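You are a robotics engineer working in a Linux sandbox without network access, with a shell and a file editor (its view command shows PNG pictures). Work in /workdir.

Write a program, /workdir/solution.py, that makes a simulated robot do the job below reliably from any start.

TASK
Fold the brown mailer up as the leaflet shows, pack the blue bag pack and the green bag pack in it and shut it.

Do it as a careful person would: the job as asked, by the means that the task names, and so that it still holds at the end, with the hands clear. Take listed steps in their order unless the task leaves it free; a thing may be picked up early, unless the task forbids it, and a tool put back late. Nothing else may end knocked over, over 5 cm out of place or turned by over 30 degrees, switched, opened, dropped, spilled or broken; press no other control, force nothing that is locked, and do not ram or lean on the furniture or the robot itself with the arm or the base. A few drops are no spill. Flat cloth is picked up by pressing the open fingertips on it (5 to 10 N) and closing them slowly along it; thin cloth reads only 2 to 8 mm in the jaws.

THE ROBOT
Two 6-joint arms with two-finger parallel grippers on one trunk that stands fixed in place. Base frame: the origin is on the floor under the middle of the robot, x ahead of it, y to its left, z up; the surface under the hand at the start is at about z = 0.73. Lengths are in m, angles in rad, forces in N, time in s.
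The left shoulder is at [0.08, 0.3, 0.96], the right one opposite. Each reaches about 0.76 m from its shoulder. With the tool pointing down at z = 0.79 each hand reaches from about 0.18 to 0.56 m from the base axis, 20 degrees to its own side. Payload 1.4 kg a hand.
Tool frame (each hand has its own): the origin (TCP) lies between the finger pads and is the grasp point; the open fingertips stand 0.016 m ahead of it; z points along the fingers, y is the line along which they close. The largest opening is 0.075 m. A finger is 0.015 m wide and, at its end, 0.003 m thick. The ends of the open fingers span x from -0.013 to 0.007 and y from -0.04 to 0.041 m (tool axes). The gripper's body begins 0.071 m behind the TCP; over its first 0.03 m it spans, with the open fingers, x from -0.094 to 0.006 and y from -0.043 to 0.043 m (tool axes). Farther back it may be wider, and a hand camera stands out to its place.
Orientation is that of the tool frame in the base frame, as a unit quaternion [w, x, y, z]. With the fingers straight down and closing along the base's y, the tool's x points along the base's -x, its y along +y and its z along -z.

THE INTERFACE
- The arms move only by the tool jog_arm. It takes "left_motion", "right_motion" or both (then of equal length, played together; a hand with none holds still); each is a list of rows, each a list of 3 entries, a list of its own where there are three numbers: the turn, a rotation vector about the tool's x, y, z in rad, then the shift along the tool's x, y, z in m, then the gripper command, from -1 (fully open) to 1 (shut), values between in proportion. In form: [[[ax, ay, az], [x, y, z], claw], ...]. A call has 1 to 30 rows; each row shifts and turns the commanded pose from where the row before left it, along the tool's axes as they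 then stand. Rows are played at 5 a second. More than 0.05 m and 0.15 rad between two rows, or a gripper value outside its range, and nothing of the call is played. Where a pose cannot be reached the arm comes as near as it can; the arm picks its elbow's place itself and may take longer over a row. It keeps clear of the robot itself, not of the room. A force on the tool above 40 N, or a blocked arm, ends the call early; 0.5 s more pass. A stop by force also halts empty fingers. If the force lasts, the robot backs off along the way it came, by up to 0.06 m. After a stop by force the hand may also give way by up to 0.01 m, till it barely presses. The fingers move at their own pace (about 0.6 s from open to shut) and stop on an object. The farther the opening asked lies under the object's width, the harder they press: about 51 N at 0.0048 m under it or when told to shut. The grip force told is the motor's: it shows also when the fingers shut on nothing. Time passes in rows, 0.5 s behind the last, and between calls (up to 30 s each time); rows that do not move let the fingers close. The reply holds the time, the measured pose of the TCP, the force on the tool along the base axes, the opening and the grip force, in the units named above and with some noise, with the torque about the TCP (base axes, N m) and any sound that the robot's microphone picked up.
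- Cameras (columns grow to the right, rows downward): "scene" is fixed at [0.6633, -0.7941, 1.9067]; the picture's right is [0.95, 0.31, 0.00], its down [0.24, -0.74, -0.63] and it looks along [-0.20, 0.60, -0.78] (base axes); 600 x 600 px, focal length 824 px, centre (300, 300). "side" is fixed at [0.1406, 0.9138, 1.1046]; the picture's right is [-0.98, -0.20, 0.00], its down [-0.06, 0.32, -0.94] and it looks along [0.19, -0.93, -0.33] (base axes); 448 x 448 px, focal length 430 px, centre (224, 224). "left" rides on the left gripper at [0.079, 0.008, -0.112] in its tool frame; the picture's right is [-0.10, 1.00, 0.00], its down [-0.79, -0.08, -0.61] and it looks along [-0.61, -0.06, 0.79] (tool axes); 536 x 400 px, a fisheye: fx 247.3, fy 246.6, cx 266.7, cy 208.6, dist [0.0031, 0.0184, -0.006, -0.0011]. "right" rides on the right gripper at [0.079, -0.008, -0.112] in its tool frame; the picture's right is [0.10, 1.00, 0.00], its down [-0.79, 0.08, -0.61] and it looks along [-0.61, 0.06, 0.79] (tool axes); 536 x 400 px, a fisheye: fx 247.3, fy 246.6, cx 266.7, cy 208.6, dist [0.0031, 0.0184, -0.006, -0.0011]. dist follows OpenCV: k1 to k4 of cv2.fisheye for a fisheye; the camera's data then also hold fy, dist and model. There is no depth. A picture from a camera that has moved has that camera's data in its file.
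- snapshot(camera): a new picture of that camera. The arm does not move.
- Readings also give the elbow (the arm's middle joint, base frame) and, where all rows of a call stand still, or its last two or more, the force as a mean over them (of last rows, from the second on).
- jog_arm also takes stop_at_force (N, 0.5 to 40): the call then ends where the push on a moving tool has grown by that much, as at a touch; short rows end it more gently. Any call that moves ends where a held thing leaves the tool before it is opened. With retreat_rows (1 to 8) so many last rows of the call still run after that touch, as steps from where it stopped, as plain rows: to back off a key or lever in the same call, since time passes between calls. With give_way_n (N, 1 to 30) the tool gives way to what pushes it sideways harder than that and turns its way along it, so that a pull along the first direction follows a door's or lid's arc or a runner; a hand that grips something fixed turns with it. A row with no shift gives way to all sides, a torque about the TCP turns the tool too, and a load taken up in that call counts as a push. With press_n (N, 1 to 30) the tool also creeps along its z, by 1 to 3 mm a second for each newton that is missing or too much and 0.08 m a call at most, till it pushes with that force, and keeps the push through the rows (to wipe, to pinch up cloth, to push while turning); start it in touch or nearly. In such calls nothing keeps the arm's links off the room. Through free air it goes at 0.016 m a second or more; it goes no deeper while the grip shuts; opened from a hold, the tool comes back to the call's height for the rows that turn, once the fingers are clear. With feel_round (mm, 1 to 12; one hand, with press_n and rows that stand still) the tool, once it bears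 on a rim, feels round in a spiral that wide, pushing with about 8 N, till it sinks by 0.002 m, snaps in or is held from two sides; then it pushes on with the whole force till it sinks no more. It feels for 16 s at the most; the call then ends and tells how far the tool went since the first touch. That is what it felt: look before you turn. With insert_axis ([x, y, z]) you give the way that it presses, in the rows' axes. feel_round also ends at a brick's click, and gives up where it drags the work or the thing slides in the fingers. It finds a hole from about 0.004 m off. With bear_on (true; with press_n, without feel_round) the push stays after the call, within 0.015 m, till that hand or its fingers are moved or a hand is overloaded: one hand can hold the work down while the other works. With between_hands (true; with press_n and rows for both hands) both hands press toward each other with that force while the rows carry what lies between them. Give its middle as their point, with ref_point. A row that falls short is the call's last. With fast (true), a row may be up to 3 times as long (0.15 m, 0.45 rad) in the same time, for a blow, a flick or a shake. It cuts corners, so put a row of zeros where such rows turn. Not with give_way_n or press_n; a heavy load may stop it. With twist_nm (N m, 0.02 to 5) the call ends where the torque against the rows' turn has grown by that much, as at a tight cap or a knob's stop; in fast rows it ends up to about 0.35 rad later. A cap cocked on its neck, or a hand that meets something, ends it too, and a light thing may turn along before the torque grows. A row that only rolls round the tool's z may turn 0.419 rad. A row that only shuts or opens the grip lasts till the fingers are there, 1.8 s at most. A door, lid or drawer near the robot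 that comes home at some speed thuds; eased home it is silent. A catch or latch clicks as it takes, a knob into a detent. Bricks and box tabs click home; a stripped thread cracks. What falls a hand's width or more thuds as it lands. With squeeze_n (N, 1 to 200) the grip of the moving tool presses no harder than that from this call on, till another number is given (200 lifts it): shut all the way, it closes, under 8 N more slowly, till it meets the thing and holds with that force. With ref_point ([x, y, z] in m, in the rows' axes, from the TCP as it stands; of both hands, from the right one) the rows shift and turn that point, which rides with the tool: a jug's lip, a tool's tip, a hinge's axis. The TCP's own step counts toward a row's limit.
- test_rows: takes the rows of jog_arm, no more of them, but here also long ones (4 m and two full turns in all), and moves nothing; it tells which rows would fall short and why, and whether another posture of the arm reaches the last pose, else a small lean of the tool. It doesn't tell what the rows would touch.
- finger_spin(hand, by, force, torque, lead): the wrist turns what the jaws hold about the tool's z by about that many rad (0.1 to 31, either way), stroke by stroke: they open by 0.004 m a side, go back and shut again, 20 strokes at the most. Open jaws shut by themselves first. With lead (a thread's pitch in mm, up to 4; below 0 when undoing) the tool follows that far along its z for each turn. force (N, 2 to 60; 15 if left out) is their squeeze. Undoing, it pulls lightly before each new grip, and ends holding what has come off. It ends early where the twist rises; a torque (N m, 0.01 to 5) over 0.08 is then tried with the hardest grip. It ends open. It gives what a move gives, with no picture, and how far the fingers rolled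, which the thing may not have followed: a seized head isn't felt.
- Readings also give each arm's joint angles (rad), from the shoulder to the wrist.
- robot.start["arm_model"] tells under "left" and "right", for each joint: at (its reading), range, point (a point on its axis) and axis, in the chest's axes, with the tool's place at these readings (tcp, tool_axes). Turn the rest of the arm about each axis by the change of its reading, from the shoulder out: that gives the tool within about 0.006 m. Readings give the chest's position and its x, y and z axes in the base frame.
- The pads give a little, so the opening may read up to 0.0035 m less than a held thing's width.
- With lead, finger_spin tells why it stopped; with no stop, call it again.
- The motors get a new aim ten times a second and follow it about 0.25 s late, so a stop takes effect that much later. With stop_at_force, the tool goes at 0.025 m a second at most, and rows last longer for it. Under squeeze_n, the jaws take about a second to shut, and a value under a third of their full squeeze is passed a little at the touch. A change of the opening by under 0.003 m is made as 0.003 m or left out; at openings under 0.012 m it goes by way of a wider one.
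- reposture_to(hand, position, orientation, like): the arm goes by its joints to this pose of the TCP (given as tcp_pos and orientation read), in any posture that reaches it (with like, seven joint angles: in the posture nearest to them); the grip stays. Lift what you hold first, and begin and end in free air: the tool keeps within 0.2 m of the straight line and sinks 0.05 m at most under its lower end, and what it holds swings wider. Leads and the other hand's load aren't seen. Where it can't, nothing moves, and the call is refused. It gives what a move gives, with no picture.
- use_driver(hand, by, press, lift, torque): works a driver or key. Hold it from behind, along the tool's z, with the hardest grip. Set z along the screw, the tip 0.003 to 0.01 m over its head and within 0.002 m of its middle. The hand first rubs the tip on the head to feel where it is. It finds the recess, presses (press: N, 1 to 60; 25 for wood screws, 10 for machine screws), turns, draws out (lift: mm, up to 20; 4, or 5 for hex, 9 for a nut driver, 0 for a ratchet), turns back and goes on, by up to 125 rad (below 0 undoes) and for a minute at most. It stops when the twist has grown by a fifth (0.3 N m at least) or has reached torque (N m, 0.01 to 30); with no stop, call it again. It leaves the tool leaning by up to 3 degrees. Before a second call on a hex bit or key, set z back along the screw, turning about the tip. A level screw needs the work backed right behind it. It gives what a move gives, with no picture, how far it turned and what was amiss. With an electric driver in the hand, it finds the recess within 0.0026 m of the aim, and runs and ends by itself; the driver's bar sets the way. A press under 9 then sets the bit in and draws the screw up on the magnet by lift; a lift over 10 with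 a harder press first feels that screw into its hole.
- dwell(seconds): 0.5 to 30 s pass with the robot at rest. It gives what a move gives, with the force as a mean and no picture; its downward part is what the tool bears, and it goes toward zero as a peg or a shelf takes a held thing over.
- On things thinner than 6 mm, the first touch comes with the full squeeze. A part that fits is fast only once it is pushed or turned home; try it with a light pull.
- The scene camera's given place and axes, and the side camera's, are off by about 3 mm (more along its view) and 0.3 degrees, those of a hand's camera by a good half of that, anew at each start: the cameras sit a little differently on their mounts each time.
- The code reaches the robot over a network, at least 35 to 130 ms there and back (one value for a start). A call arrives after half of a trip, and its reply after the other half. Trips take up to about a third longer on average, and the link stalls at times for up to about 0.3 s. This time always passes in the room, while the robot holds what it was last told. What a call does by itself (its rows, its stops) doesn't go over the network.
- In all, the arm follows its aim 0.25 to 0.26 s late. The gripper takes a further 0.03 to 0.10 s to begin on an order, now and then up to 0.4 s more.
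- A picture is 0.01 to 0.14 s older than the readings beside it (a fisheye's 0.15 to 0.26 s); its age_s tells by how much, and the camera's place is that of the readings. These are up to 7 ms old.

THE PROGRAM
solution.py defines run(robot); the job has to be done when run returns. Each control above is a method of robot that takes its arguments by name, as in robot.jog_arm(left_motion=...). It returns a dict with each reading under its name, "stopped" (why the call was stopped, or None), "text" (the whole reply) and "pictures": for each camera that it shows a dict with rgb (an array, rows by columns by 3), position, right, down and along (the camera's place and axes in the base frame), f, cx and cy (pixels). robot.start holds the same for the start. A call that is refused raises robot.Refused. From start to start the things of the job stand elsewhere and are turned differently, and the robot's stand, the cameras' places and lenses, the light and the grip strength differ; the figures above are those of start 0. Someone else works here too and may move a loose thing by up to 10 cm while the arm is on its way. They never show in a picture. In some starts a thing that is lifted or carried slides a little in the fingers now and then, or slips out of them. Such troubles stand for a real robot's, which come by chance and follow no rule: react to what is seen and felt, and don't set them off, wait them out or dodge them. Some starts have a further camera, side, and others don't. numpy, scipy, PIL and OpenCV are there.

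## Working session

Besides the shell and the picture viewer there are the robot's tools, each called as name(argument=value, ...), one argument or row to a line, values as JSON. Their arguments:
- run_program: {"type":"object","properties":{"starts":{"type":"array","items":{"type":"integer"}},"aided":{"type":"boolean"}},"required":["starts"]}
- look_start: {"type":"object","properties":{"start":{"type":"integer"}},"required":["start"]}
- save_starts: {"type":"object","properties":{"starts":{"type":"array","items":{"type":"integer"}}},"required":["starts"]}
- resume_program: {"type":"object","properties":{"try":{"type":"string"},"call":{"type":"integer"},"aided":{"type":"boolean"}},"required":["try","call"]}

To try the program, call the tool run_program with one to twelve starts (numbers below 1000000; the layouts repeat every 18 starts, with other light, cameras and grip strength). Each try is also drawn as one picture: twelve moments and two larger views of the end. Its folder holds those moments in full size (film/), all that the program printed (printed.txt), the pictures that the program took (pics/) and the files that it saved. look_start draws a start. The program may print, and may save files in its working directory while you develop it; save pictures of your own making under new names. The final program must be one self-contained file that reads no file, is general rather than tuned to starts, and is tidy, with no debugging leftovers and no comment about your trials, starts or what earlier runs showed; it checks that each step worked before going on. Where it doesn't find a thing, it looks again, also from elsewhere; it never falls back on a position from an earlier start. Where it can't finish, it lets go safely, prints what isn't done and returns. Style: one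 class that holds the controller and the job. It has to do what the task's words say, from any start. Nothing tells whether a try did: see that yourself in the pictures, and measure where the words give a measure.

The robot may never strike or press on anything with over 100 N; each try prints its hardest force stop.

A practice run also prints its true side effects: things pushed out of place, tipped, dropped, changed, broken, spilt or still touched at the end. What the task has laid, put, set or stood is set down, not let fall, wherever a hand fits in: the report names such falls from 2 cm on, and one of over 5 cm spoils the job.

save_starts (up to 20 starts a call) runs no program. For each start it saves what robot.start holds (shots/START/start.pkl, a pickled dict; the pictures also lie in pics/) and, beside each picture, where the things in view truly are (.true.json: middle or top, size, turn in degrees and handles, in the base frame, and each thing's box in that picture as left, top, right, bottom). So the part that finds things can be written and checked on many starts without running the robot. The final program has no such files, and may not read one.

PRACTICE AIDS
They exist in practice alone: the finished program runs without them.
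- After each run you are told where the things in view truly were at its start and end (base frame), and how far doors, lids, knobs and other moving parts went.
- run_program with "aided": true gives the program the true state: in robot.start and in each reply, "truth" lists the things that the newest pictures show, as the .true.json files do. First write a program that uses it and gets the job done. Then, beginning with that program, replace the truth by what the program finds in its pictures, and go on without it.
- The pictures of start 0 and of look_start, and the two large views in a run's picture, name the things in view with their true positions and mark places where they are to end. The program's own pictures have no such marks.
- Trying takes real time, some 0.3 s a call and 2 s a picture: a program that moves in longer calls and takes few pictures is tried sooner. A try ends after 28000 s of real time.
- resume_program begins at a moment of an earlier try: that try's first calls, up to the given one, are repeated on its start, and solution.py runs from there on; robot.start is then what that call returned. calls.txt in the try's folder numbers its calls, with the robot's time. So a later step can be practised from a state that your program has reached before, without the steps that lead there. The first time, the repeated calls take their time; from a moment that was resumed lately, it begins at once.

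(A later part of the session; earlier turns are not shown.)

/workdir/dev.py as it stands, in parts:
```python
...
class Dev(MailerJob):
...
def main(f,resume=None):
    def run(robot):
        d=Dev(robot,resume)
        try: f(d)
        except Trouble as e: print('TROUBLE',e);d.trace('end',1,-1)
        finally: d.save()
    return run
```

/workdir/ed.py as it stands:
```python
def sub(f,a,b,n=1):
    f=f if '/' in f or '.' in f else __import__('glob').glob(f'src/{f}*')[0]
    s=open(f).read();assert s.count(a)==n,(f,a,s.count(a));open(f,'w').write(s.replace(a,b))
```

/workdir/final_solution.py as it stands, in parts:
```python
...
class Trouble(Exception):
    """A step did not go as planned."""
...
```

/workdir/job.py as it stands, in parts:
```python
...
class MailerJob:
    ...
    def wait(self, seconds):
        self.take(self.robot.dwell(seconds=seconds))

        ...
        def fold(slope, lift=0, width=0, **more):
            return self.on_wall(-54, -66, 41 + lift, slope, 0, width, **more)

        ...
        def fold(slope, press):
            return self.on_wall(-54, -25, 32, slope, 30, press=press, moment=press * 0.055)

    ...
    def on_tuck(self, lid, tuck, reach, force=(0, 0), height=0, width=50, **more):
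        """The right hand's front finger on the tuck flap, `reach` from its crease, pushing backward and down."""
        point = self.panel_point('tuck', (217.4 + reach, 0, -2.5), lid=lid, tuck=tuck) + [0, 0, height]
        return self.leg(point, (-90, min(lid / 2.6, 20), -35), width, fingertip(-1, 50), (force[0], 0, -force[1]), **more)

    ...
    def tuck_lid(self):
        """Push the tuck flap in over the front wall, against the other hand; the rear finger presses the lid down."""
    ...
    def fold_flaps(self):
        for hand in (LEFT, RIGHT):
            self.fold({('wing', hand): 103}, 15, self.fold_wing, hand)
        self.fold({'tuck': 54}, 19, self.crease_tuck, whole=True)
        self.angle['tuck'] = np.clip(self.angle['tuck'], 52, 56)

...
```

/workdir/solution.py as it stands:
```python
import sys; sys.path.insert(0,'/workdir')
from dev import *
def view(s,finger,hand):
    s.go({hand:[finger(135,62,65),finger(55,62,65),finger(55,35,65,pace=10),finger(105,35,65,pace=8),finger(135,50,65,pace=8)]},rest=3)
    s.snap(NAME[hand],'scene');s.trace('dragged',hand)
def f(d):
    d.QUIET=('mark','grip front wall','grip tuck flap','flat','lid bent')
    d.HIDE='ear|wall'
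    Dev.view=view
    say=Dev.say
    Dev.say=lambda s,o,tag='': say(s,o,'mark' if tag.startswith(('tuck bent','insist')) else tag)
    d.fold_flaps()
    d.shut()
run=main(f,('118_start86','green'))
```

resume_program(
  try="118_start86",
  call=307,
  aided=true,
)

```text
start 86: the program ran to its end; ended at 1199 s after 107 calls; force stops 0; side effects: none; picture: runs/124_start86/film.png
truly, at the start (base frame, m): brown mailer middle [0.445, -0.003, 0.731], turned -71.0 degrees; blue bag pack middle [0.562, 0.377, 0.738], turned 42.0 degrees; brown mailer inside top [0.449, -0.002, 0.733], turned -71.0 degrees; green bag pack middle [0.608, -0.293, 0.738], turned 153.0 degrees; brown mailer left front ear middle [0.33, 0.077, 0.731], turned to -0.0 degrees (shut 90.0, open 0.0); brown mailer left inner wall middle [0.383, 0.175, 0.731], turned to 0.0 degrees (shut 90.0, open 0.0); brown mailer left wall top middle [0.393, 0.144, 0.731], turned to 0.0 degrees (shut 90.0, open 0.0); brown mailer left outer wall middle [0.404, 0.113, 0.731], turned to -0.0 degrees (shut 90.0, open 0.0); brown mailer left back ear middle [0.485, 0.132, 0.731], turned to 0.0 degrees (shut 90.0, open 0.0); brown mailer front wall middle [0.366, -0.03, 0.731], turned to 0.0 degrees (shut 90.0, open 0.0); brown mailer back wall middle [0.524, 0.025, 0.731], turned to -0.0 degrees (shut 90.0, open 0.0); brown mailer left lid wing middle [0.567, 0.15, 0.731], turned to 0.0 degrees (shut 90.0, open 0.0); brown mailer right front ear middle [0.405, -0.137, 0.731], turned to -0.0 degrees (shut 90.0, open 0.0); brown mailer lid middle [0.601, 0.052, 0.731], turned to -0.0 degrees (shut 90.0, open 0.0); brown mailer right outer wall middle [0.486, -0.119, 0.731],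 turned to -0.0 degrees (shut 90.0, open 0.0); brown mailer right back ear middle [0.56, -0.083, 0.731], turned to 0.0 degrees (shut 90.0, open 0.0)
truly, at the end (base frame, m): brown mailer inside top [0.443, -0.082, 0.733], turned 16.0 degrees; green bag pack middle [0.451, -0.078, 0.758], turned 16.0 degrees; brown mailer left wall top middle [0.357, -0.111, 0.791], turned to 80.7 degrees (shut 90.0, open 0.0); brown mailer left outer wall middle [0.354, -0.112, 0.761], turned to 89.6 degrees (shut 90.0, open 0.0); brown mailer left inner wall middle [0.361, -0.11, 0.763], turned to 98.5 degrees (shut 90.0, open 0.0); brown mailer left lid wing middle [0.37, -0.106, 0.767], turned to 103.2 degrees (shut 90.0, open 0.0); brown mailer front wall middle [0.459, -0.138, 0.761], turned to 89.4 degrees (shut 90.0, open 0.0); brown mailer tuck flap middle [0.458, -0.135, 0.76], turned to 88.1 degrees (shut 90.0, open 0.0); brown mailer lid middle [0.444, -0.085, 0.788], turned to 91.5 degrees (shut 90.0, open 0.0); brown mailer back wall middle [0.429, -0.035, 0.761], turned to 91.0 degrees (shut 90.0, open 0.0); brown mailer right lid wing middle [0.518, -0.064, 0.767], turned to 103.2 degrees (shut 90.0, open 0.0); brown mailer right wall top middle [0.531, -0.061, 0.791], turned to 80.8 degrees (shut 90.0, open 0.0); brown mailer right inner wall middle [0.527, -0.062, 0.763], turned to 98.4 degrees (shut 90.0, open 0.0); brown mailer right outer wall middle [0.534, -0.06, 0.761], turned to 89.6 degrees (shut 90.0, open 0.0)
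truly, parts that move: brown mailer left front ear turns from 90 (shut) to 0 (open) degrees: -0 at the start, -0 to 89.5 on the way, 89.5 at the end; brown mailer left inner wall turns from 90 (shut) to 0 (open) degrees: 0 at the start, 0 to 98.6 on the way, 98.5 at the end; brown mailer left wall top turns from 90 (shut) to 0 (open) degrees: 0 at the start, 0 to 80.7 on the way, 80.7 at the end; brown mailer left outer wall turns from 90 (shut) to 0 (open) degrees: -0 at the start, -0 to 89.6 on the way, 89.6 at the end; brown mailer left back ear turns from 90 (shut) to 0 (open) degrees: 0 at the start, 0 to 89.5 on the way, 89.5 at the end; brown mailer front wall turns from 90 (shut) to 0 (open) degrees: 0 at the start, 0 to 90.9 on the way, 89.4 at the end; brown mailer back wall turns from 90 (shut) to 0 (open) degrees: -0 at the start, -0 to 91.3 on the way, 91 at the end; brown mailer left lid wing turns from 90 (shut) to 0 (open) degrees: 0 at the start, -1.2 to 172 on the way, 103.2 at the end
[315] look [420.    3.4  -1.1] 0.87 256 err [ 3.  -3.6 -0.1] t0 lid=0(-1)
[325] dragged l[ 36.1 134.8 114. ] F[ 4.5 -0.4 -1.6] w64.6 | [422   2  -4] z-0 t0 Lw=84
[329] look [426.2  -0.2  -4.3] 0.82 230 err [ 4.2 -2.2 -0.3] t0 lid=0(-1) Lw=105(104)
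[335] look [423.5  -0.5  -3. ] 0.76 464 err [ 3.5 -3.5  0. ] t0 lid=0(-1)
[343] look [420.   -0.2  -0.6] 0.85 241 err [ 4.  -2.2 -0.6] t0 lid=1(-1)
[353] dragged r[ 34.5 136.3 112.5] F[ 5.1 -0.2 -1.7] w65.3 | [421   6   3] z0 t0 Lw=103 Rw=85
[357] look [424.9   4.2   3.1] 0.83 230 err [ 3.9 -1.8  0.1] t0 lid=1(-1) Rw=103(104)
[365] look [440.5 -53.4 101.1] 0.82 453 err [ 2.5 -3.4  1.1] t0 lid=0(-1)
[382] look [445.2 -59.7  99.7] 0.68 467 err [ 2.2 -6.7 -0.3] t0 lid=-2(-1) tuck=55(53)
[392] look [446.5 -62.9 101.3] 0.74 391 err [ 2.5 -5.9  0.3] t0 lid=38(35) tuck=52(57)
[393] placed r[-17.5   4.  150.2] F[-0.5  0.3  3.1] w50.0 l[58.5 -3.8 43.7] F[3.4 2.6 3.1] w0.0 | [445 -58 101] z-0 t0 Lw=103 lid=37 Rw=103 tuck=59
[396] down -0.5 r[ -6.7   4.8 113.5] F[-7.6  1.8  6.5] w50.6 l[57.9 -5.1 42.7] F[7.6 0.2 2.2] w0.0 | [445 -58 101] z-0 t0 Lw=103 lid=46 Rw=103 tuck=116
[397] down -0.5 r[-14.9   4.6  95.7] F[-5.6 -0.   5.4] w50.6 l[57.9 -5.1 42.7] F[8.4 1.1 3.1] w0.0 | [445 -58 101] z-0 t0 Lw=103 lid=58 Rw=103 tuck=116
[398] down -1.2 r[-17.5   4.2  81.9] F[-4.  -0.5  4.6] w50.6 l[57.9 -5.1 42.7] F[8.2 1.8 2.4] w0.0 | [445 -58 101] z-0 t0 Lw=103 lid=66 Rw=103 tuck=116
[399] down -2.5 r[-17.8   5.3  68.6] F[-4.6 -1.5  4.6] w50.6 l[57.7 -5.4 43. ] F[7.3 1.8 3.1] w0.0 | [445 -59 101] z-0 t0 Lw=103 lid=73 Rw=103 tuck=116
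[402] held r[-61.8  10.6  59.6] F[-3.6  3.6 18.2] w49.9 l[55.3 -4.3 43. ] F[2.  1.9 1.8] w0.0 | [444 -87 106] z-0 t0 Lw=103 lid=92 Rw=103 tuck=88
[407] look [446.2 -91.5 106.2] 0.65 298 err [ 2.2 -5.5  0.2] t0 lid=89(92) tuck=92(88)
[409] pressed r[-26.4   7.6  59.7] F[-0.8  2.6 15. ] w0.0 | [444 -86 106] z-0 t0 Lw=103 lid=92 Rw=103 tuck=88
[414] look [446.3 -91.9 105.8] 0.81 339 err [ 2.3 -5.9 -0.2] t0 lid=94(92) tuck=86(88) Lw=98(103) Rw=98(103)
```

```bash
cd /workdir && cat > hold.py <<'E'
import sys; sys.path.insert(0,'/workdir')
from dev import *
HOLD=4
def f(d):
    d.QUIET=('look','mark','grip front wall','grip tuck flap','flat','lid bent')
    d.HIDE='ear|wall'
    Dev.wait=lambda s,t: MailerJob.wait(s,HOLD if t==20 else t)
    say=Dev.say
    Dev.say=lambda s,o,tag='': say(s,o,'look' if tag.startswith(('tuck bent','insist')) else tag)
    d.fold_flaps()
    Dev.wait=MailerJob.wait
    d.fold({'lid': 38, 'tuck': 54}, 16, d.crease_lid)
    Dev.on_tuck=lambda s,lid,tuck,reach,force=(0,0),**k: MailerJob.on_tuck(s,lid,tuck,reach,(force[0]*1.6,force[1]),**k)
    Dev.shortfall=lambda s,*a: 0.0
    d.attempt=0
    d.tuck_lid()
run=main(f,('118_start86','green'))
E
cp hold.py solution.py
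```

```text
(no output)
```

resume_program(
  try="118_start86",
  call=307,
  aided=true,
)

```text
start 86: the program ran to its end; ended at 1104 s after 87 calls; force stops 0; side effects: order box lid is still touched; order box flap is still touched; picture: runs/125_start86/film.png
truly, at the start (base frame, m): brown mailer middle [0.445, -0.003, 0.731], turned -71.0 degrees; blue bag pack middle [0.562, 0.377, 0.738], turned 42.0 degrees; brown mailer inside top [0.449, -0.002, 0.733], turned -71.0 degrees; green bag pack middle [0.608, -0.293, 0.738], turned 153.0 degrees; brown mailer left front ear middle [0.33, 0.077, 0.731], turned to -0.0 degrees (shut 90.0, open 0.0); brown mailer left inner wall middle [0.383, 0.175, 0.731], turned to 0.0 degrees (shut 90.0, open 0.0); brown mailer left wall top middle [0.393, 0.144, 0.731], turned to 0.0 degrees (shut 90.0, open 0.0); brown mailer left outer wall middle [0.404, 0.113, 0.731], turned to -0.0 degrees (shut 90.0, open 0.0); brown mailer left back ear middle [0.485, 0.132, 0.731], turned to 0.0 degrees (shut 90.0, open 0.0); brown mailer front wall middle [0.366, -0.03, 0.731], turned to 0.0 degrees (shut 90.0, open 0.0); brown mailer back wall middle [0.524, 0.025, 0.731], turned to -0.0 degrees (shut 90.0, open 0.0); brown mailer left lid wing middle [0.567, 0.15, 0.731], turned to 0.0 degrees (shut 90.0, open 0.0); brown mailer right front ear middle [0.405, -0.137, 0.731], turned to -0.0 degrees (shut 90.0, open 0.0); brown mailer lid middle [0.601, 0.052, 0.731], turned to -0.0 degrees (shut 90.0, open 0.0); brown mailer right outer wall middle [0.486, -0.119, 0.731], turned to -0.0 degrees (shut 90.0, open 0.0); brown mailer right back ear middle [0.56, -0.083, 0.731], turned to 0.0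 degrees (shut 90.0, open 0.0)
truly, at the end (base frame, m): brown mailer middle [0.462, -0.077, 0.756], turned 19.0 degrees; blue bag pack middle [0.453, -0.052, 0.754], turned 19.0 degrees; brown mailer inside top [0.46, -0.073, 0.756], turned 19.0 degrees; green bag pack middle [0.456, -0.043, 0.769], turned 19.0 degrees; brown mailer tuck flap middle [0.46, -0.073, 0.848], turned to 116.0 degrees (shut 90.0, open 0.0); brown mailer lid middle [0.446, -0.033, 0.827], turned to 61.3 degrees (shut 90.0, open 0.0); brown mailer back wall middle [0.441, -0.019, 0.757], turned to 89.8 degrees (shut 90.0, open 0.0); brown mailer front wall middle [0.473, -0.109, 0.807], turned to 90.7 degrees (shut 90.0, open 0.0); brown mailer left lid wing middle [0.379, -0.076, 0.816], turned to 101.1 degrees (shut 90.0, open 0.0); brown mailer right lid wing middle [0.526, -0.025, 0.816], turned to 101.1 degrees (shut 90.0, open 0.0); brown mailer left wall top middle [0.367, -0.081, 0.809], turned to 80.7 degrees (shut 90.0, open 0.0); brown mailer right wall top middle [0.538, -0.021, 0.809], turned to 80.8 degrees (shut 90.0, open 0.0); brown mailer left inner wall middle [0.375, -0.092, 0.784], turned to 98.5 degrees (shut 90.0, open 0.0); brown mailer right inner wall middle [0.538, -0.035, 0.784], turned to 98.4 degrees (shut 90.0, open 0.0); brown mailer right front ear middle [0.551, -0.06, 0.795], turned to 89.5 degrees (shut 90.0, open 0.0); brown mailer left outer wall middle [0.369, -0.095, 0.783], turned to 89.6 degrees (shut 90.0, open 0.0)
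truly, parts that move: brown mailer left front ear turns from 90 (shut) to 0 (open) degrees: -0 at the start, -0 to 89.5 on the way, 89.5 at the end; brown mailer left inner wall turns from 90 (shut) to 0 (open) degrees: 0 at the start, 0 to 98.6 on the way, 98.5 at the end; brown mailer left wall top turns from 90 (shut) to 0 (open) degrees: 0 at the start, 0 to 80.7 on the way, 80.7 at the end; brown mailer left outer wall turns from 90 (shut) to 0 (open) degrees: -0 at the start, -0 to 89.6 on the way, 89.6 at the end; brown mailer left back ear turns from 90 (shut) to 0 (open) degrees: 0 at the start, 0 to 89.5 on the way, 89.5 at the end; brown mailer front wall turns from 90 (shut) to 0 (open) degrees: 0 at the start, 0 to 90.9 on the way, 90.7 at the end; brown mailer back wall turns from 90 (shut) to 0 (open) degrees: -0 at the start, -0 to 91.3 on the way, 89.8 at the end; brown mailer left lid wing turns from 90 (shut) to 0 (open) degrees: 0 at the start, -1.2 to 172 on the way, 101.1 at the end
[387] placed r[-17.8   2.3 150.7] F[-0.5 -0.5  2.7] w50.0 l[58.4 -3.  43. ] F[3.7 2.1 2.9] w0.0 | [441 -57 102] z-0 t0 Lw=101 lid=37 Rw=101 tuck=59
[390] down 0.0 r[ 40.4  -5.1 139.7] F[-3.9  3.1  6.1] w50.0 l[60.5 -2.  29.1] F[ 5.4  1.4 -0.3] w0.0 | [457 -65 111] z36 t43 Lw=101 lid=49 Rw=101 tuck=116
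[391] down 0.0 r[ 28.4  -7.8 129.1] F[-3.2  0.4  8.5] w50.0 l[61.1 -1.7 27.3] F[7.2 0.7 0.2] w0.0 | [458 -65 112] z38 t46 Lw=101 lid=61 Rw=101 tuck=116
[392] down 0.0 r[ 24.1 -15.  123.7] F[-3.2 -0.3 10.1] w50.2 l[61.3 -2.2 26.8] F[5.6 0.6 0.5] w0.0 | [461 -65 112] z36 t44 Lw=101 lid=63 Rw=101 tuck=116
[393] down 0.0 r[ 24.7 -24.4 121.3] F[-4.4  0.6 11.4] w50.2 l[60.9 -2.9 27.3] F[ 6.5  1.  -0.3] w0.0 | [461 -65 112] z36 t44 Lw=101 lid=64 Rw=101 tuck=116
STOP 394 stopped in row 17 (right hand): the arm was blocked; the commanded pose is now the measured one []
TROUBLE stopped in row 17 (right hand): the arm was blocked
[394] end l[55.8 -2.3 34.3] F[ 0.3  0.5 -0.1] w0.0 r[ -6.3 -27.6  97.2] F[-1.5  0.8  3. ] w54.2 | [462 -77 109] z24 t28 Lw=101 lid=61 Rw=101 tuck=116
```

```bash
cd /workdir && python - <<'E'
from ed import sub
sub('7_lid', """            raise Trouble('the wing and the lid are not in the jaws')
        self.wait(20)
""", """            raise Trouble('the wing and the lid are not in the jaws')
        self.wait(4)
""")
sub('9_tail', "self.fold({('wing', hand): 103}, 15, self.fold_wing, hand)", "self.fold({('wing', hand): 101}, 13, self.fold_wing, hand)")
E
python final.py && cp final_solution.py solution.py && cp final_solution.py old/final_v4.py && rm -rf old/src_v4 && cp -r src old/src_v4 && diff solution.py old/final_v3.py; python -c "import ast;ast.parse(open('/workdir/solution.py').read())"
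```

```text
never called {'__init__', 'run'}
undefined set()
unused globals set()
1597 lines, longest 124
1380,1381c1380
<         The lid gives way to the push, so the finger's arc is centred ahead of it at first.
<         A last nudge leaves the wing leaning inward, where it clears the side wall and backs the tuck flap."""
---
>         The lid gives way to the push, so the finger's arc is centred ahead of it at first."""
1405,1408c1404,1406
<         self.wait(4)
<         self.go({hand: [sweep(angle, rows=3) for angle in (160, 150, 135, 120, 105, 90)] + [finger(135, 42, 65, pace=10)]})
<         self.go({hand: [finger(105, 33, 65, pace=10), finger(66, 33, 65, (0, -1), pace=6), finger(95, 33, 65, pace=4),
<                         finger(170, 40, 65)]})
---
>         self.wait(20)
>         self.go({hand: [sweep(angle, rows=3) for angle in (160, 150, 135, 120, 105, 90)] +
>                        [finger(125, 40, 65, pace=10), finger(170, 40, 65)]})
1572c1570
<             self.fold({('wing', hand): 101}, 13, self.fold_wing, hand)
---
>             self.fold({('wing', hand): 103}, 15, self.fold_wing, hand)
```

run_program(
  starts=[112,113,114,115,116,117,118,119,120,121,122,123],
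)

```text
start 112: the program ran to its end; ended at 1136 s after 409 calls; force stops 0; side effects: none; picture: runs/126_start112/film.png
truly, at the start (base frame, m): brown mailer middle [0.333, -0.014, 0.731], turned -70.0 degrees; blue bag pack middle [0.328, 0.343, 0.738], turned 163.0 degrees; brown mailer inside top [0.337, -0.012, 0.733], turned -70.0 degrees; green bag pack middle [0.518, -0.204, 0.738], turned 70.0 degrees; brown mailer left inner wall middle [0.268, 0.163, 0.731], turned to 0.0 degrees (shut 90.0, open 0.0); brown mailer left back ear middle [0.37, 0.121, 0.731], turned to 0.0 degrees (shut 90.0, open 0.0); brown mailer left wall top middle [0.279, 0.132, 0.731], turned to 0.0 degrees (shut 90.0, open 0.0); brown mailer left outer wall middle [0.29, 0.101, 0.731], turned to -0.0 degrees (shut 90.0, open 0.0); brown mailer left lid wing middle [0.453, 0.141, 0.731], turned to 0.0 degrees (shut 90.0, open 0.0); brown mailer left front ear middle [0.216, 0.064, 0.731], turned to -0.0 degrees (shut 90.0, open 0.0); brown mailer back wall middle [0.411, 0.015, 0.731], turned to -0.0 degrees (shut 90.0, open 0.0); brown mailer lid middle [0.488, 0.044, 0.731], turned to -0.0 degrees (shut 90.0, open 0.0); brown mailer tuck flap middle [0.561, 0.071, 0.731], turned to -0.0 degrees (shut 90.0, open 0.0); brown mailer front wall middle [0.255, -0.043, 0.731], turned to 0.0 degrees (shut 90.0, open 0.0); brown mailer right inner wall middle [0.398, -0.19, 0.731], turned to 0.0 degrees (shut 90.0, open 0.0); brown mailer right back ear middle [0.449, -0.092, 0.731], turned to 0.0 degrees (shut 90.0, open 0.0)
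truly, at the end (base frame, m): brown mailer middle [0.453, -0.079, 0.731], turned 19.0 degrees; blue bag pack middle [0.45, -0.082, 0.741], turned -161.0 degrees; brown mailer inside top [0.451, -0.075, 0.733], turned 19.0 degrees; green bag pack middle [0.455, -0.08, 0.758], turned -161.0 degrees; brown mailer left front ear middle [0.377, -0.137, 0.76], turned to 89.5 degrees (shut 90.0, open 0.0); brown mailer left wall top middle [0.367, -0.108, 0.791], turned to 81.0 degrees (shut 90.0, open 0.0); brown mailer left outer wall middle [0.364, -0.109, 0.761], turned to 89.6 degrees (shut 90.0, open 0.0); brown mailer left inner wall middle [0.371, -0.107, 0.763], turned to 98.2 degrees (shut 90.0, open 0.0); brown mailer left lid wing middle [0.379, -0.103, 0.767], turned to 100.9 degrees (shut 90.0, open 0.0); brown mailer front wall middle [0.47, -0.13, 0.761], turned to 89.4 degrees (shut 90.0, open 0.0); brown mailer tuck flap middle [0.469, -0.128, 0.76], turned to 88.1 degrees (shut 90.0, open 0.0); brown mailer left back ear middle [0.358, -0.08, 0.759], turned to 89.5 degrees (shut 90.0, open 0.0); brown mailer lid middle [0.453, -0.078, 0.788], turned to 91.5 degrees (shut 90.0, open 0.0); brown mailer back wall middle [0.435, -0.028, 0.761], turned to 91.0 degrees (shut 90.0, open 0.0); brown mailer right front ear middle [0.548, -0.079, 0.76], turned to 89.5 degrees (shut 90.0, open 0.0); brown mailer right wall top middle [0.538, -0.05, 0.791], turned to 81.3 degrees (shut 90.0, open 0.0)
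truly, parts that move: brown mailer left inner wall turns from 90 (shut) to 0 (open) degrees: 0 at the start, 0 to 105.5 on the way, 98.2 at the end; brown mailer left back ear turns from 90 (shut) to 0 (open) degrees: 0 at the start, -26.5 to 149 on the way, 89.5 at the end; brown mailer left wall top turns from 90 (shut) to 0 (open) degrees: 0 at the start, 0 to 98.2 on the way, 81 at the end; brown mailer left outer wall turns from 90 (shut) to 0 (open) degrees: -0 at the start, -0 to 90.5 on the way, 89.6 at the end; brown mailer left lid wing turns from 90 (shut) to 0 (open) degrees: 0 at the start, -4.2 to 172 on the way, 100.9 at the end; brown mailer left front ear turns from 90 (shut) to 0 (open) degrees: -0 at the start, -21 to 154 on the way, 89.5 at the end; brown mailer back wall turns from 90 (shut) to 0 (open) degrees: -0 at the start, -0 to 148.7 on the way, 91 at the end; brown mailer lid turns from 90 (shut) to 0 (open) degrees: -0 at the start, -4.6 to 91.5 on the way, 91.5 at the end
The mailer is folded, packed and shut.

start 113: the program ran to its end; ended at 1268 s after 480 calls; force stops 2, the hardest at 40 N; side effects: none; picture: runs/126_start113/film.png
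truly, at the start (base frame, m): brown mailer middle [0.353, 0.128, 0.731], turned 142.0 degrees; blue bag pack middle [0.431, 0.421, 0.738], turned 2.0 degrees; brown mailer inside top [0.35, 0.125, 0.733], turned 142.0 degrees; green bag pack middle [0.402, -0.294, 0.738], turned 122.0 degrees; brown mailer right front ear middle [0.315, 0.263, 0.731], turned to -0.0 degrees (shut 90.0, open 0.0); brown mailer right outer wall middle [0.256, 0.204, 0.731], turned to -0.0 degrees (shut 90.0, open 0.0); brown mailer right wall top middle [0.23, 0.225, 0.731], turned to -0.0 degrees (shut 90.0, open 0.0); brown mailer right inner wall middle [0.205, 0.245, 0.731], turned to -0.0 degrees (shut 90.0, open 0.0); brown mailer front wall middle [0.404, 0.193, 0.731], turned to 0.0 degrees (shut 90.0, open 0.0); brown mailer right back ear middle [0.213, 0.134, 0.731], turned to 0.0 degrees (shut 90.0, open 0.0); brown mailer back wall middle [0.301, 0.063, 0.731], turned to -0.0 degrees (shut 90.0, open 0.0); brown mailer right lid wing middle [0.169, 0.062, 0.731], turned to -0.0 degrees (shut 90.0, open 0.0); brown mailer left front ear middle [0.493, 0.122, 0.731], turned to -0.0 degrees (shut 90.0, open 0.0); brown mailer left outer wall middle [0.449, 0.052, 0.731], turned to -0.0 degrees (shut 90.0, open 0.0); brown mailer lid middle [0.25, -0.002, 0.731], turned to -0.0 degrees (shut 90.0, open 0.0); brown mailer left back ear middle [0.391, -0.007, 0.731], turned to 0.0 degrees (shut 90.0, open 0.0)
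truly, at the end (base frame, m): brown mailer middle [0.46, -0.083, 0.731], turned 12.0 degrees; blue bag pack middle [0.457, -0.087, 0.741], turned 12.0 degrees; brown mailer inside top [0.459, -0.08, 0.733], turned 12.0 degrees; green bag pack middle [0.46, -0.086, 0.758], turned 12.0 degrees; brown mailer left front ear middle [0.378, -0.133, 0.76], turned to 89.5 degrees (shut 90.0, open 0.0); brown mailer left wall top middle [0.372, -0.103, 0.791], turned to 81.3 degrees (shut 90.0, open 0.0); brown mailer left outer wall middle [0.369, -0.103, 0.761], turned to 89.6 degrees (shut 90.0, open 0.0); brown mailer left inner wall middle [0.375, -0.102, 0.763], turned to 97.9 degrees (shut 90.0, open 0.0); brown mailer left lid wing middle [0.384, -0.099, 0.767], turned to 100.9 degrees (shut 90.0, open 0.0); brown mailer front wall middle [0.472, -0.136, 0.761], turned to 89.4 degrees (shut 90.0, open 0.0); brown mailer tuck flap middle [0.471, -0.134, 0.76], turned to 88.1 degrees (shut 90.0, open 0.0); brown mailer left back ear middle [0.366, -0.074, 0.759], turned to 89.5 degrees (shut 90.0, open 0.0); brown mailer lid middle [0.46, -0.083, 0.788], turned to 91.5 degrees (shut 90.0, open 0.0); brown mailer right front ear middle [0.554, -0.094, 0.76], turned to 89.5 degrees (shut 90.0, open 0.0); brown mailer back wall middle [0.448, -0.031, 0.761], turned to 91.0 degrees (shut 90.0, open 0.0); brown mailer right wall top middle [0.548, -0.064, 0.791], turned to 80.6 degrees (shut 90.0, open 0.0)
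truly, parts that move: brown mailer right front ear turns from 90 (shut) to 0 (open) degrees: -0 at the start, -20.9 to 153.8 on the way, 89.5 at the end; brown mailer right outer wall turns from 90 (shut) to 0 (open) degrees: -0 at the start, -0 to 90.4 on the way, 89.6 at the end; brown mailer right wall top turns from 90 (shut) to 0 (open) degrees: -0 at the start, -0 to 96.8 on the way, 80.6 at the end; brown mailer right inner wall turns from 90 (shut) to 0 (open) degrees: -0 at the start, -0 to 112.6 on the way, 98.6 at the end; brown mailer front wall turns from 90 (shut) to 0 (open) degrees: 0 at the start, 0 to 145.5 on the way, 89.4 at the end; brown mailer right back ear turns from 90 (shut) to 0 (open) degrees: 0 at the start, -26.5 to 150.4 on the way, 89.5 at the end; brown mailer back wall turns from 90 (shut) to 0 (open) degrees: -0 at the start, -0.1 to 148.7 on the way, 91 at the end; brown mailer right lid wing turns from 90 (shut) to 0 (open) degrees: -0 at the start, -9.3 to 172 on the way, 100.9 at the end
Setback: stopped in row 20 (right hand): the force on the tool passed its limit at 40 N (the readings are from after the stop).
Setback: stopped in row 9 (left hand): the held thing left the tool.
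Setback: stopped in row 12 (left hand): the force on the tool passed its limit at 40 N (the readings are from after the stop).
The mailer is folded, packed and shut.

start 114: the program ran to its end; ended at 1148 s after 417 calls; force stops 0; side effects: none; picture: runs/126_start114/film.png
truly, at the start (base frame, m): brown mailer middle [0.421, -0.064, 0.731], turned -150.0 degrees; blue bag pack middle [0.547, 0.271, 0.738], turned -121.0 degrees; brown mailer inside top [0.423, -0.068, 0.733], turned -150.0 degrees; green bag pack middle [0.423, -0.384, 0.738], turned -179.0 degrees; brown mailer right lid wing middle [0.415, -0.26, 0.731], turned to 0.0 degrees (shut 90.0, open 0.0); brown mailer right back ear middle [0.364, -0.192, 0.731], turned to 0.0 degrees (shut 90.0, open 0.0); brown mailer front wall middle [0.379, 0.008, 0.731], turned to 0.0 degrees (shut 90.0, open 0.0); brown mailer right front ear middle [0.282, -0.05, 0.731], turned to -0.0 degrees (shut 90.0, open 0.0); brown mailer lid middle [0.504, -0.207, 0.731], turned to -0.0 degrees (shut 90.0, open 0.0); brown mailer left front ear middle [0.478, 0.064, 0.731], turned to -0.0 degrees (shut 90.0, open 0.0); brown mailer back wall middle [0.463, -0.137, 0.731], turned to -0.0 degrees (shut 90.0, open 0.0); brown mailer right outer wall middle [0.315, -0.126, 0.731], turned to -0.0 degrees (shut 90.0, open 0.0); brown mailer right wall top middle [0.286, -0.142, 0.731], turned to 0.0 degrees (shut 90.0, open 0.0); brown mailer tuck flap middle [0.544, -0.275, 0.731], turned to -0.0 degrees (shut 90.0, open 0.0); brown mailer right inner wall middle [0.258, -0.159, 0.731], turned to 0.0 degrees (shut 90.0, open 0.0); brown mailer left outer wall middle [0.528, -0.002, 0.731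], turned to -0.0 degrees (shut 90.0, open 0.0)
truly, at the end (base frame, m): brown mailer middle [0.448, -0.064, 0.731], turned 13.0 degrees; blue bag pack middle [0.446, -0.062, 0.741], turned -168.0 degrees; brown mailer inside top [0.447, -0.06, 0.733], turned 13.0 degrees; green bag pack middle [0.449, -0.065, 0.758], turned 13.0 degrees; brown mailer left front ear middle [0.367, -0.114, 0.76], turned to 89.5 degrees (shut 90.0, open 0.0); brown mailer left wall top middle [0.36, -0.084, 0.791], turned to 80.9 degrees (shut 90.0, open 0.0); brown mailer left outer wall middle [0.357, -0.085, 0.761], turned to 89.6 degrees (shut 90.0, open 0.0); brown mailer left inner wall middle [0.364, -0.084, 0.763], turned to 98.3 degrees (shut 90.0, open 0.0); brown mailer left lid wing middle [0.372, -0.081, 0.767], turned to 101.0 degrees (shut 90.0, open 0.0); brown mailer front wall middle [0.46, -0.117, 0.761], turned to 89.4 degrees (shut 90.0, open 0.0); brown mailer tuck flap middle [0.459, -0.114, 0.76], turned to 88.1 degrees (shut 90.0, open 0.0); brown mailer left back ear middle [0.353, -0.055, 0.759], turned to 89.5 degrees (shut 90.0, open 0.0); brown mailer lid middle [0.448, -0.063, 0.788], turned to 91.5 degrees (shut 90.0, open 0.0); brown mailer right front ear middle [0.542, -0.073, 0.76], turned to 89.5 degrees (shut 90.0, open 0.0); brown mailer back wall middle [0.436, -0.012, 0.761], turned to 91.0 degrees (shut 90.0, open 0.0); brown mailer right wall top middle [0.536, -0.043, 0.791], turned to 80.9 degrees (shut 90.0, open 0.0)
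truly, parts that move: brown mailer right lid wing turns from 90 (shut) to 0 (open) degrees: 0 at the start, -9.8 to 172 on the way, 101.2 at the end; brown mailer right back ear turns from 90 (shut) to 0 (open) degrees: 0 at the start, -26.4 to 151.6 on the way, 89.5 at the end; brown mailer front wall turns from 90 (shut) to 0 (open) degrees: 0 at the start, -0.1 to 145.3 on the way, 89.4 at the end; brown mailer right front ear turns from 90 (shut) to 0 (open) degrees: -0 at the start, -20.4 to 154.5 on the way, 89.5 at the end; brown mailer lid turns from 90 (shut) to 0 (open) degrees: -0 at the start, -5.4 to 91.5 on the way, 91.5 at the end; brown mailer left front ear turns from 90 (shut) to 0 (open) degrees: -0 at the start, -20.4 to 155 on the way, 89.5 at the end; brown mailer back wall turns from 90 (shut) to 0 (open) degrees: -0 at the start, -0 to 148.6 on the way, 91 at the end; brown mailer right outer wall turns from 90 (shut) to 0 (open) degrees: -0 at the start, -0 to 90.5 on the way, 89.6 at the end
The mailer is folded, packed and shut.

start 115: the program ran to its end; ended at 1177 s after 416 calls; force stops 0; side effects: none; picture: runs/126_start115/film.png
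truly, at the start (base frame, m): brown mailer middle [0.428, -0.045, 0.731], turned -76.0 degrees; blue bag pack middle [0.487, 0.255, 0.738], turned 167.0 degrees; brown mailer inside top [0.431, -0.044, 0.733], turned -76.0 degrees; green bag pack middle [0.616, -0.266, 0.738], turned 96.0 degrees; brown mailer left inner wall middle [0.383, 0.138, 0.731], turned to 0.0 degrees (shut 90.0, open 0.0); brown mailer left wall top middle [0.39, 0.107, 0.731], turned to 0.0 degrees (shut 90.0, open 0.0); brown mailer left outer wall middle [0.398, 0.075, 0.731], turned to -0.0 degrees (shut 90.0, open 0.0); brown mailer left front ear middle [0.321, 0.046, 0.731], turned to -0.0 degrees (shut 90.0, open 0.0); brown mailer left back ear middle [0.48, 0.085, 0.731], turned to 0.0 degrees (shut 90.0, open 0.0); brown mailer left lid wing middle [0.564, 0.095, 0.731], turned to 0.0 degrees (shut 90.0, open 0.0); brown mailer front wall middle [0.347, -0.065, 0.731], turned to 0.0 degrees (shut 90.0, open 0.0); brown mailer back wall middle [0.509, -0.025, 0.731], turned to -0.0 degrees (shut 90.0, open 0.0); brown mailer lid middle [0.588, -0.005, 0.731], turned to -0.0 degrees (shut 90.0, open 0.0); brown mailer tuck flap middle [0.664, 0.013, 0.731], turned to -0.0 degrees (shut 90.0, open 0.0); brown mailer right front ear middle [0.375, -0.175, 0.731], turned to -0.0 degrees (shut 90.0, open 0.0); brown mailer right outer wall middle [0.457, -0.164, 0.731], turned to -0.0 degrees (shut 90.0, open 0.0)
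truly, at the end (base frame, m): brown mailer middle [0.45, -0.079, 0.731], turned 12.0 degrees; blue bag pack middle [0.448, -0.082, 0.741], turned -168.0 degrees; brown mailer inside top [0.449, -0.075, 0.733], turned 12.0 degrees; green bag pack middle [0.452, -0.076, 0.758], turned 12.0 degrees; brown mailer left front ear middle [0.368, -0.128, 0.76], turned to 89.5 degrees (shut 90.0, open 0.0); brown mailer left wall top middle [0.361, -0.098, 0.791], turned to 81.2 degrees (shut 90.0, open 0.0); brown mailer left outer wall middle [0.358, -0.099, 0.761], turned to 89.6 degrees (shut 90.0, open 0.0); brown mailer left inner wall middle [0.365, -0.097, 0.763], turned to 98.0 degrees (shut 90.0, open 0.0); brown mailer left lid wing middle [0.373, -0.095, 0.767], turned to 100.9 degrees (shut 90.0, open 0.0); brown mailer front wall middle [0.461, -0.133, 0.761], turned to 89.4 degrees (shut 90.0, open 0.0); brown mailer tuck flap middle [0.46, -0.13, 0.76], turned to 88.1 degrees (shut 90.0, open 0.0); brown mailer left back ear middle [0.355, -0.069, 0.759], turned to 89.5 degrees (shut 90.0, open 0.0); brown mailer lid middle [0.449, -0.079, 0.788], turned to 91.5 degrees (shut 90.0, open 0.0); brown mailer right front ear middle [0.544, -0.09, 0.76], turned to 89.5 degrees (shut 90.0, open 0.0); brown mailer back wall middle [0.438, -0.027, 0.761], turned to 91.0 degrees (shut 90.0, open 0.0); brown mailer right wall top middle [0.538, -0.061, 0.791], turned to 81.0 degrees (shut 90.0, open 0.0)
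truly, parts that move: brown mailer left inner wall turns from 90 (shut) to 0 (open) degrees: 0 at the start, 0 to 106.9 on the way, 98 at the end; brown mailer left wall top turns from 90 (shut) to 0 (open) degrees: 0 at the start, 0 to 98 on the way, 81.2 at the end; brown mailer left outer wall turns from 90 (shut) to 0 (open) degrees: -0 at the start, -0 to 90.5 on the way, 89.6 at the end; brown mailer left front ear turns from 90 (shut) to 0 (open) degrees: -0 at the start, -20.8 to 153.2 on the way, 89.5 at the end; brown mailer left back ear turns from 90 (shut) to 0 (open) degrees: 0 at the start, -26 to 154.2 on the way, 89.5 at the end; brown mailer left lid wing turns from 90 (shut) to 0 (open) degrees: 0 at the start, -8.2 to 172 on the way, 100.9 at the end; brown mailer front wall turns from 90 (shut) to 0 (open) degrees: 0 at the start, 0 to 145.5 on the way, 89.4 at the end; brown mailer back wall turns from 90 (shut) to 0 (open) degrees: -0 at the start, -0.1 to 148.4 on the way, 91 at the end
The mailer is folded, packed and shut.

start 116: the program ran to its end; ended at 1116 s after 392 calls; force stops 0; side effects: none; picture: runs/126_start116/film.png
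truly, at the start (base frame, m): brown mailer middle [0.447, 0.058, 0.731], turned -141.0 degrees; blue bag pack middle [0.526, 0.361, 0.738], turned -81.0 degrees; brown mailer inside top [0.45, 0.055, 0.733], turned -141.0 degrees; green bag pack middle [0.437, -0.307, 0.738], turned 57.0 degrees; brown mailer right inner wall middle [0.3, -0.06, 0.731], turned to 0.0 degrees (shut 90.0, open 0.0); brown mailer right wall top middle [0.325, -0.039, 0.731], turned to 0.0 degrees (shut 90.0, open 0.0); brown mailer right outer wall middle [0.351, -0.019, 0.731], turned to -0.0 degrees (shut 90.0, open 0.0); brown mailer right front ear middle [0.307, 0.051, 0.731], turned to -0.0 degrees (shut 90.0, open 0.0); brown mailer right back ear middle [0.41, -0.077, 0.731], turned to 0.0 degrees (shut 90.0, open 0.0); brown mailer right lid wing middle [0.47, -0.136, 0.731], turned to 0.0 degrees (shut 90.0, open 0.0); brown mailer front wall middle [0.395, 0.123, 0.731], turned to 0.0 degrees (shut 90.0, open 0.0); brown mailer back wall middle [0.499, -0.007, 0.731], turned to -0.0 degrees (shut 90.0, open 0.0); brown mailer lid middle [0.55, -0.071, 0.731], turned to -0.0 degrees (shut 90.0, open 0.0); brown mailer tuck flap middle [0.599, -0.132, 0.731], turned to -0.0 degrees (shut 90.0, open 0.0)
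truly, at the end (base frame, m): brown mailer middle [0.455, -0.068, 0.731], turned 12.0 degrees; blue bag pack middle [0.451, -0.07, 0.741], turned -168.0 degrees; brown mailer inside top [0.454, -0.065, 0.733], turned 12.0 degrees; green bag pack middle [0.455, -0.072, 0.758], turned -167.0 degrees; brown mailer left front ear middle [0.373, -0.117, 0.76], turned to 89.5 degrees (shut 90.0, open 0.0); brown mailer left wall top middle [0.366, -0.087, 0.791], turned to 81.4 degrees (shut 90.0, open 0.0); brown mailer left outer wall middle [0.363, -0.088, 0.761], turned to 89.6 degrees (shut 90.0, open 0.0); brown mailer left inner wall middle [0.37, -0.086, 0.763], turned to 97.8 degrees (shut 90.0, open 0.0); brown mailer front wall middle [0.466, -0.122, 0.761], turned to 89.4 degrees (shut 90.0, open 0.0); brown mailer left lid wing middle [0.378, -0.083, 0.767], turned to 100.9 degrees (shut 90.0, open 0.0); brown mailer tuck flap middle [0.465, -0.119, 0.76], turned to 88.1 degrees (shut 90.0, open 0.0); brown mailer left back ear middle [0.36, -0.058, 0.759], turned to 89.5 degrees (shut 90.0, open 0.0); brown mailer lid middle [0.454, -0.068, 0.788], turned to 91.5 degrees (shut 90.0, open 0.0); brown mailer right front ear middle [0.549, -0.08, 0.76], turned to 89.5 degrees (shut 90.0, open 0.0); brown mailer back wall middle [0.444, -0.016, 0.761], turned to 91.0 degrees (shut 90.0, open 0.0); brown mailer right wall top middle [0.543, -0.05, 0.791], turned to 81.2 degrees (shut 90.0, open 0.0)
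truly, parts that move: brown mailer right inner wall turns from 90 (shut) to 0 (open) degrees: 0 at the start, 0 to 106.1 on the way, 98.1 at the end; brown mailer right wall top turns from 90 (shut) to 0 (open) degrees: 0 at the start, 0 to 95.6 on the way, 81.2 at the end; brown mailer right outer wall turns from 90 (shut) to 0 (open) degrees: -0 at the start, -0 to 90.5 on the way, 89.6 at the end; brown mailer right front ear turns from 90 (shut) to 0 (open) degrees: -0 at the start, -22.7 to 154.9 on the way, 89.5 at the end; brown mailer right back ear turns from 90 (shut) to 0 (open) degrees: 0 at the start, -27.8 to 150.8 on the way, 89.5 at the end; brown mailer right lid wing turns from 90 (shut) to 0 (open) degrees: 0 at the start, -5.2 to 172 on the way, 101 at the end; brown mailer front wall turns from 90 (shut) to 0 (open) degrees: 0 at the start, 0 to 146.2 on the way, 89.4 at the end; brown mailer back wall turns from 90 (shut) to 0 (open) degrees: -0 at the start, -0 to 148.9 on the way, 91 at the end
The mailer is folded, packed and shut.

start 117: the program ran to its end; ended at 1164 s after 424 calls; force stops 0; side effects: none; picture: runs/126_start117/film.png
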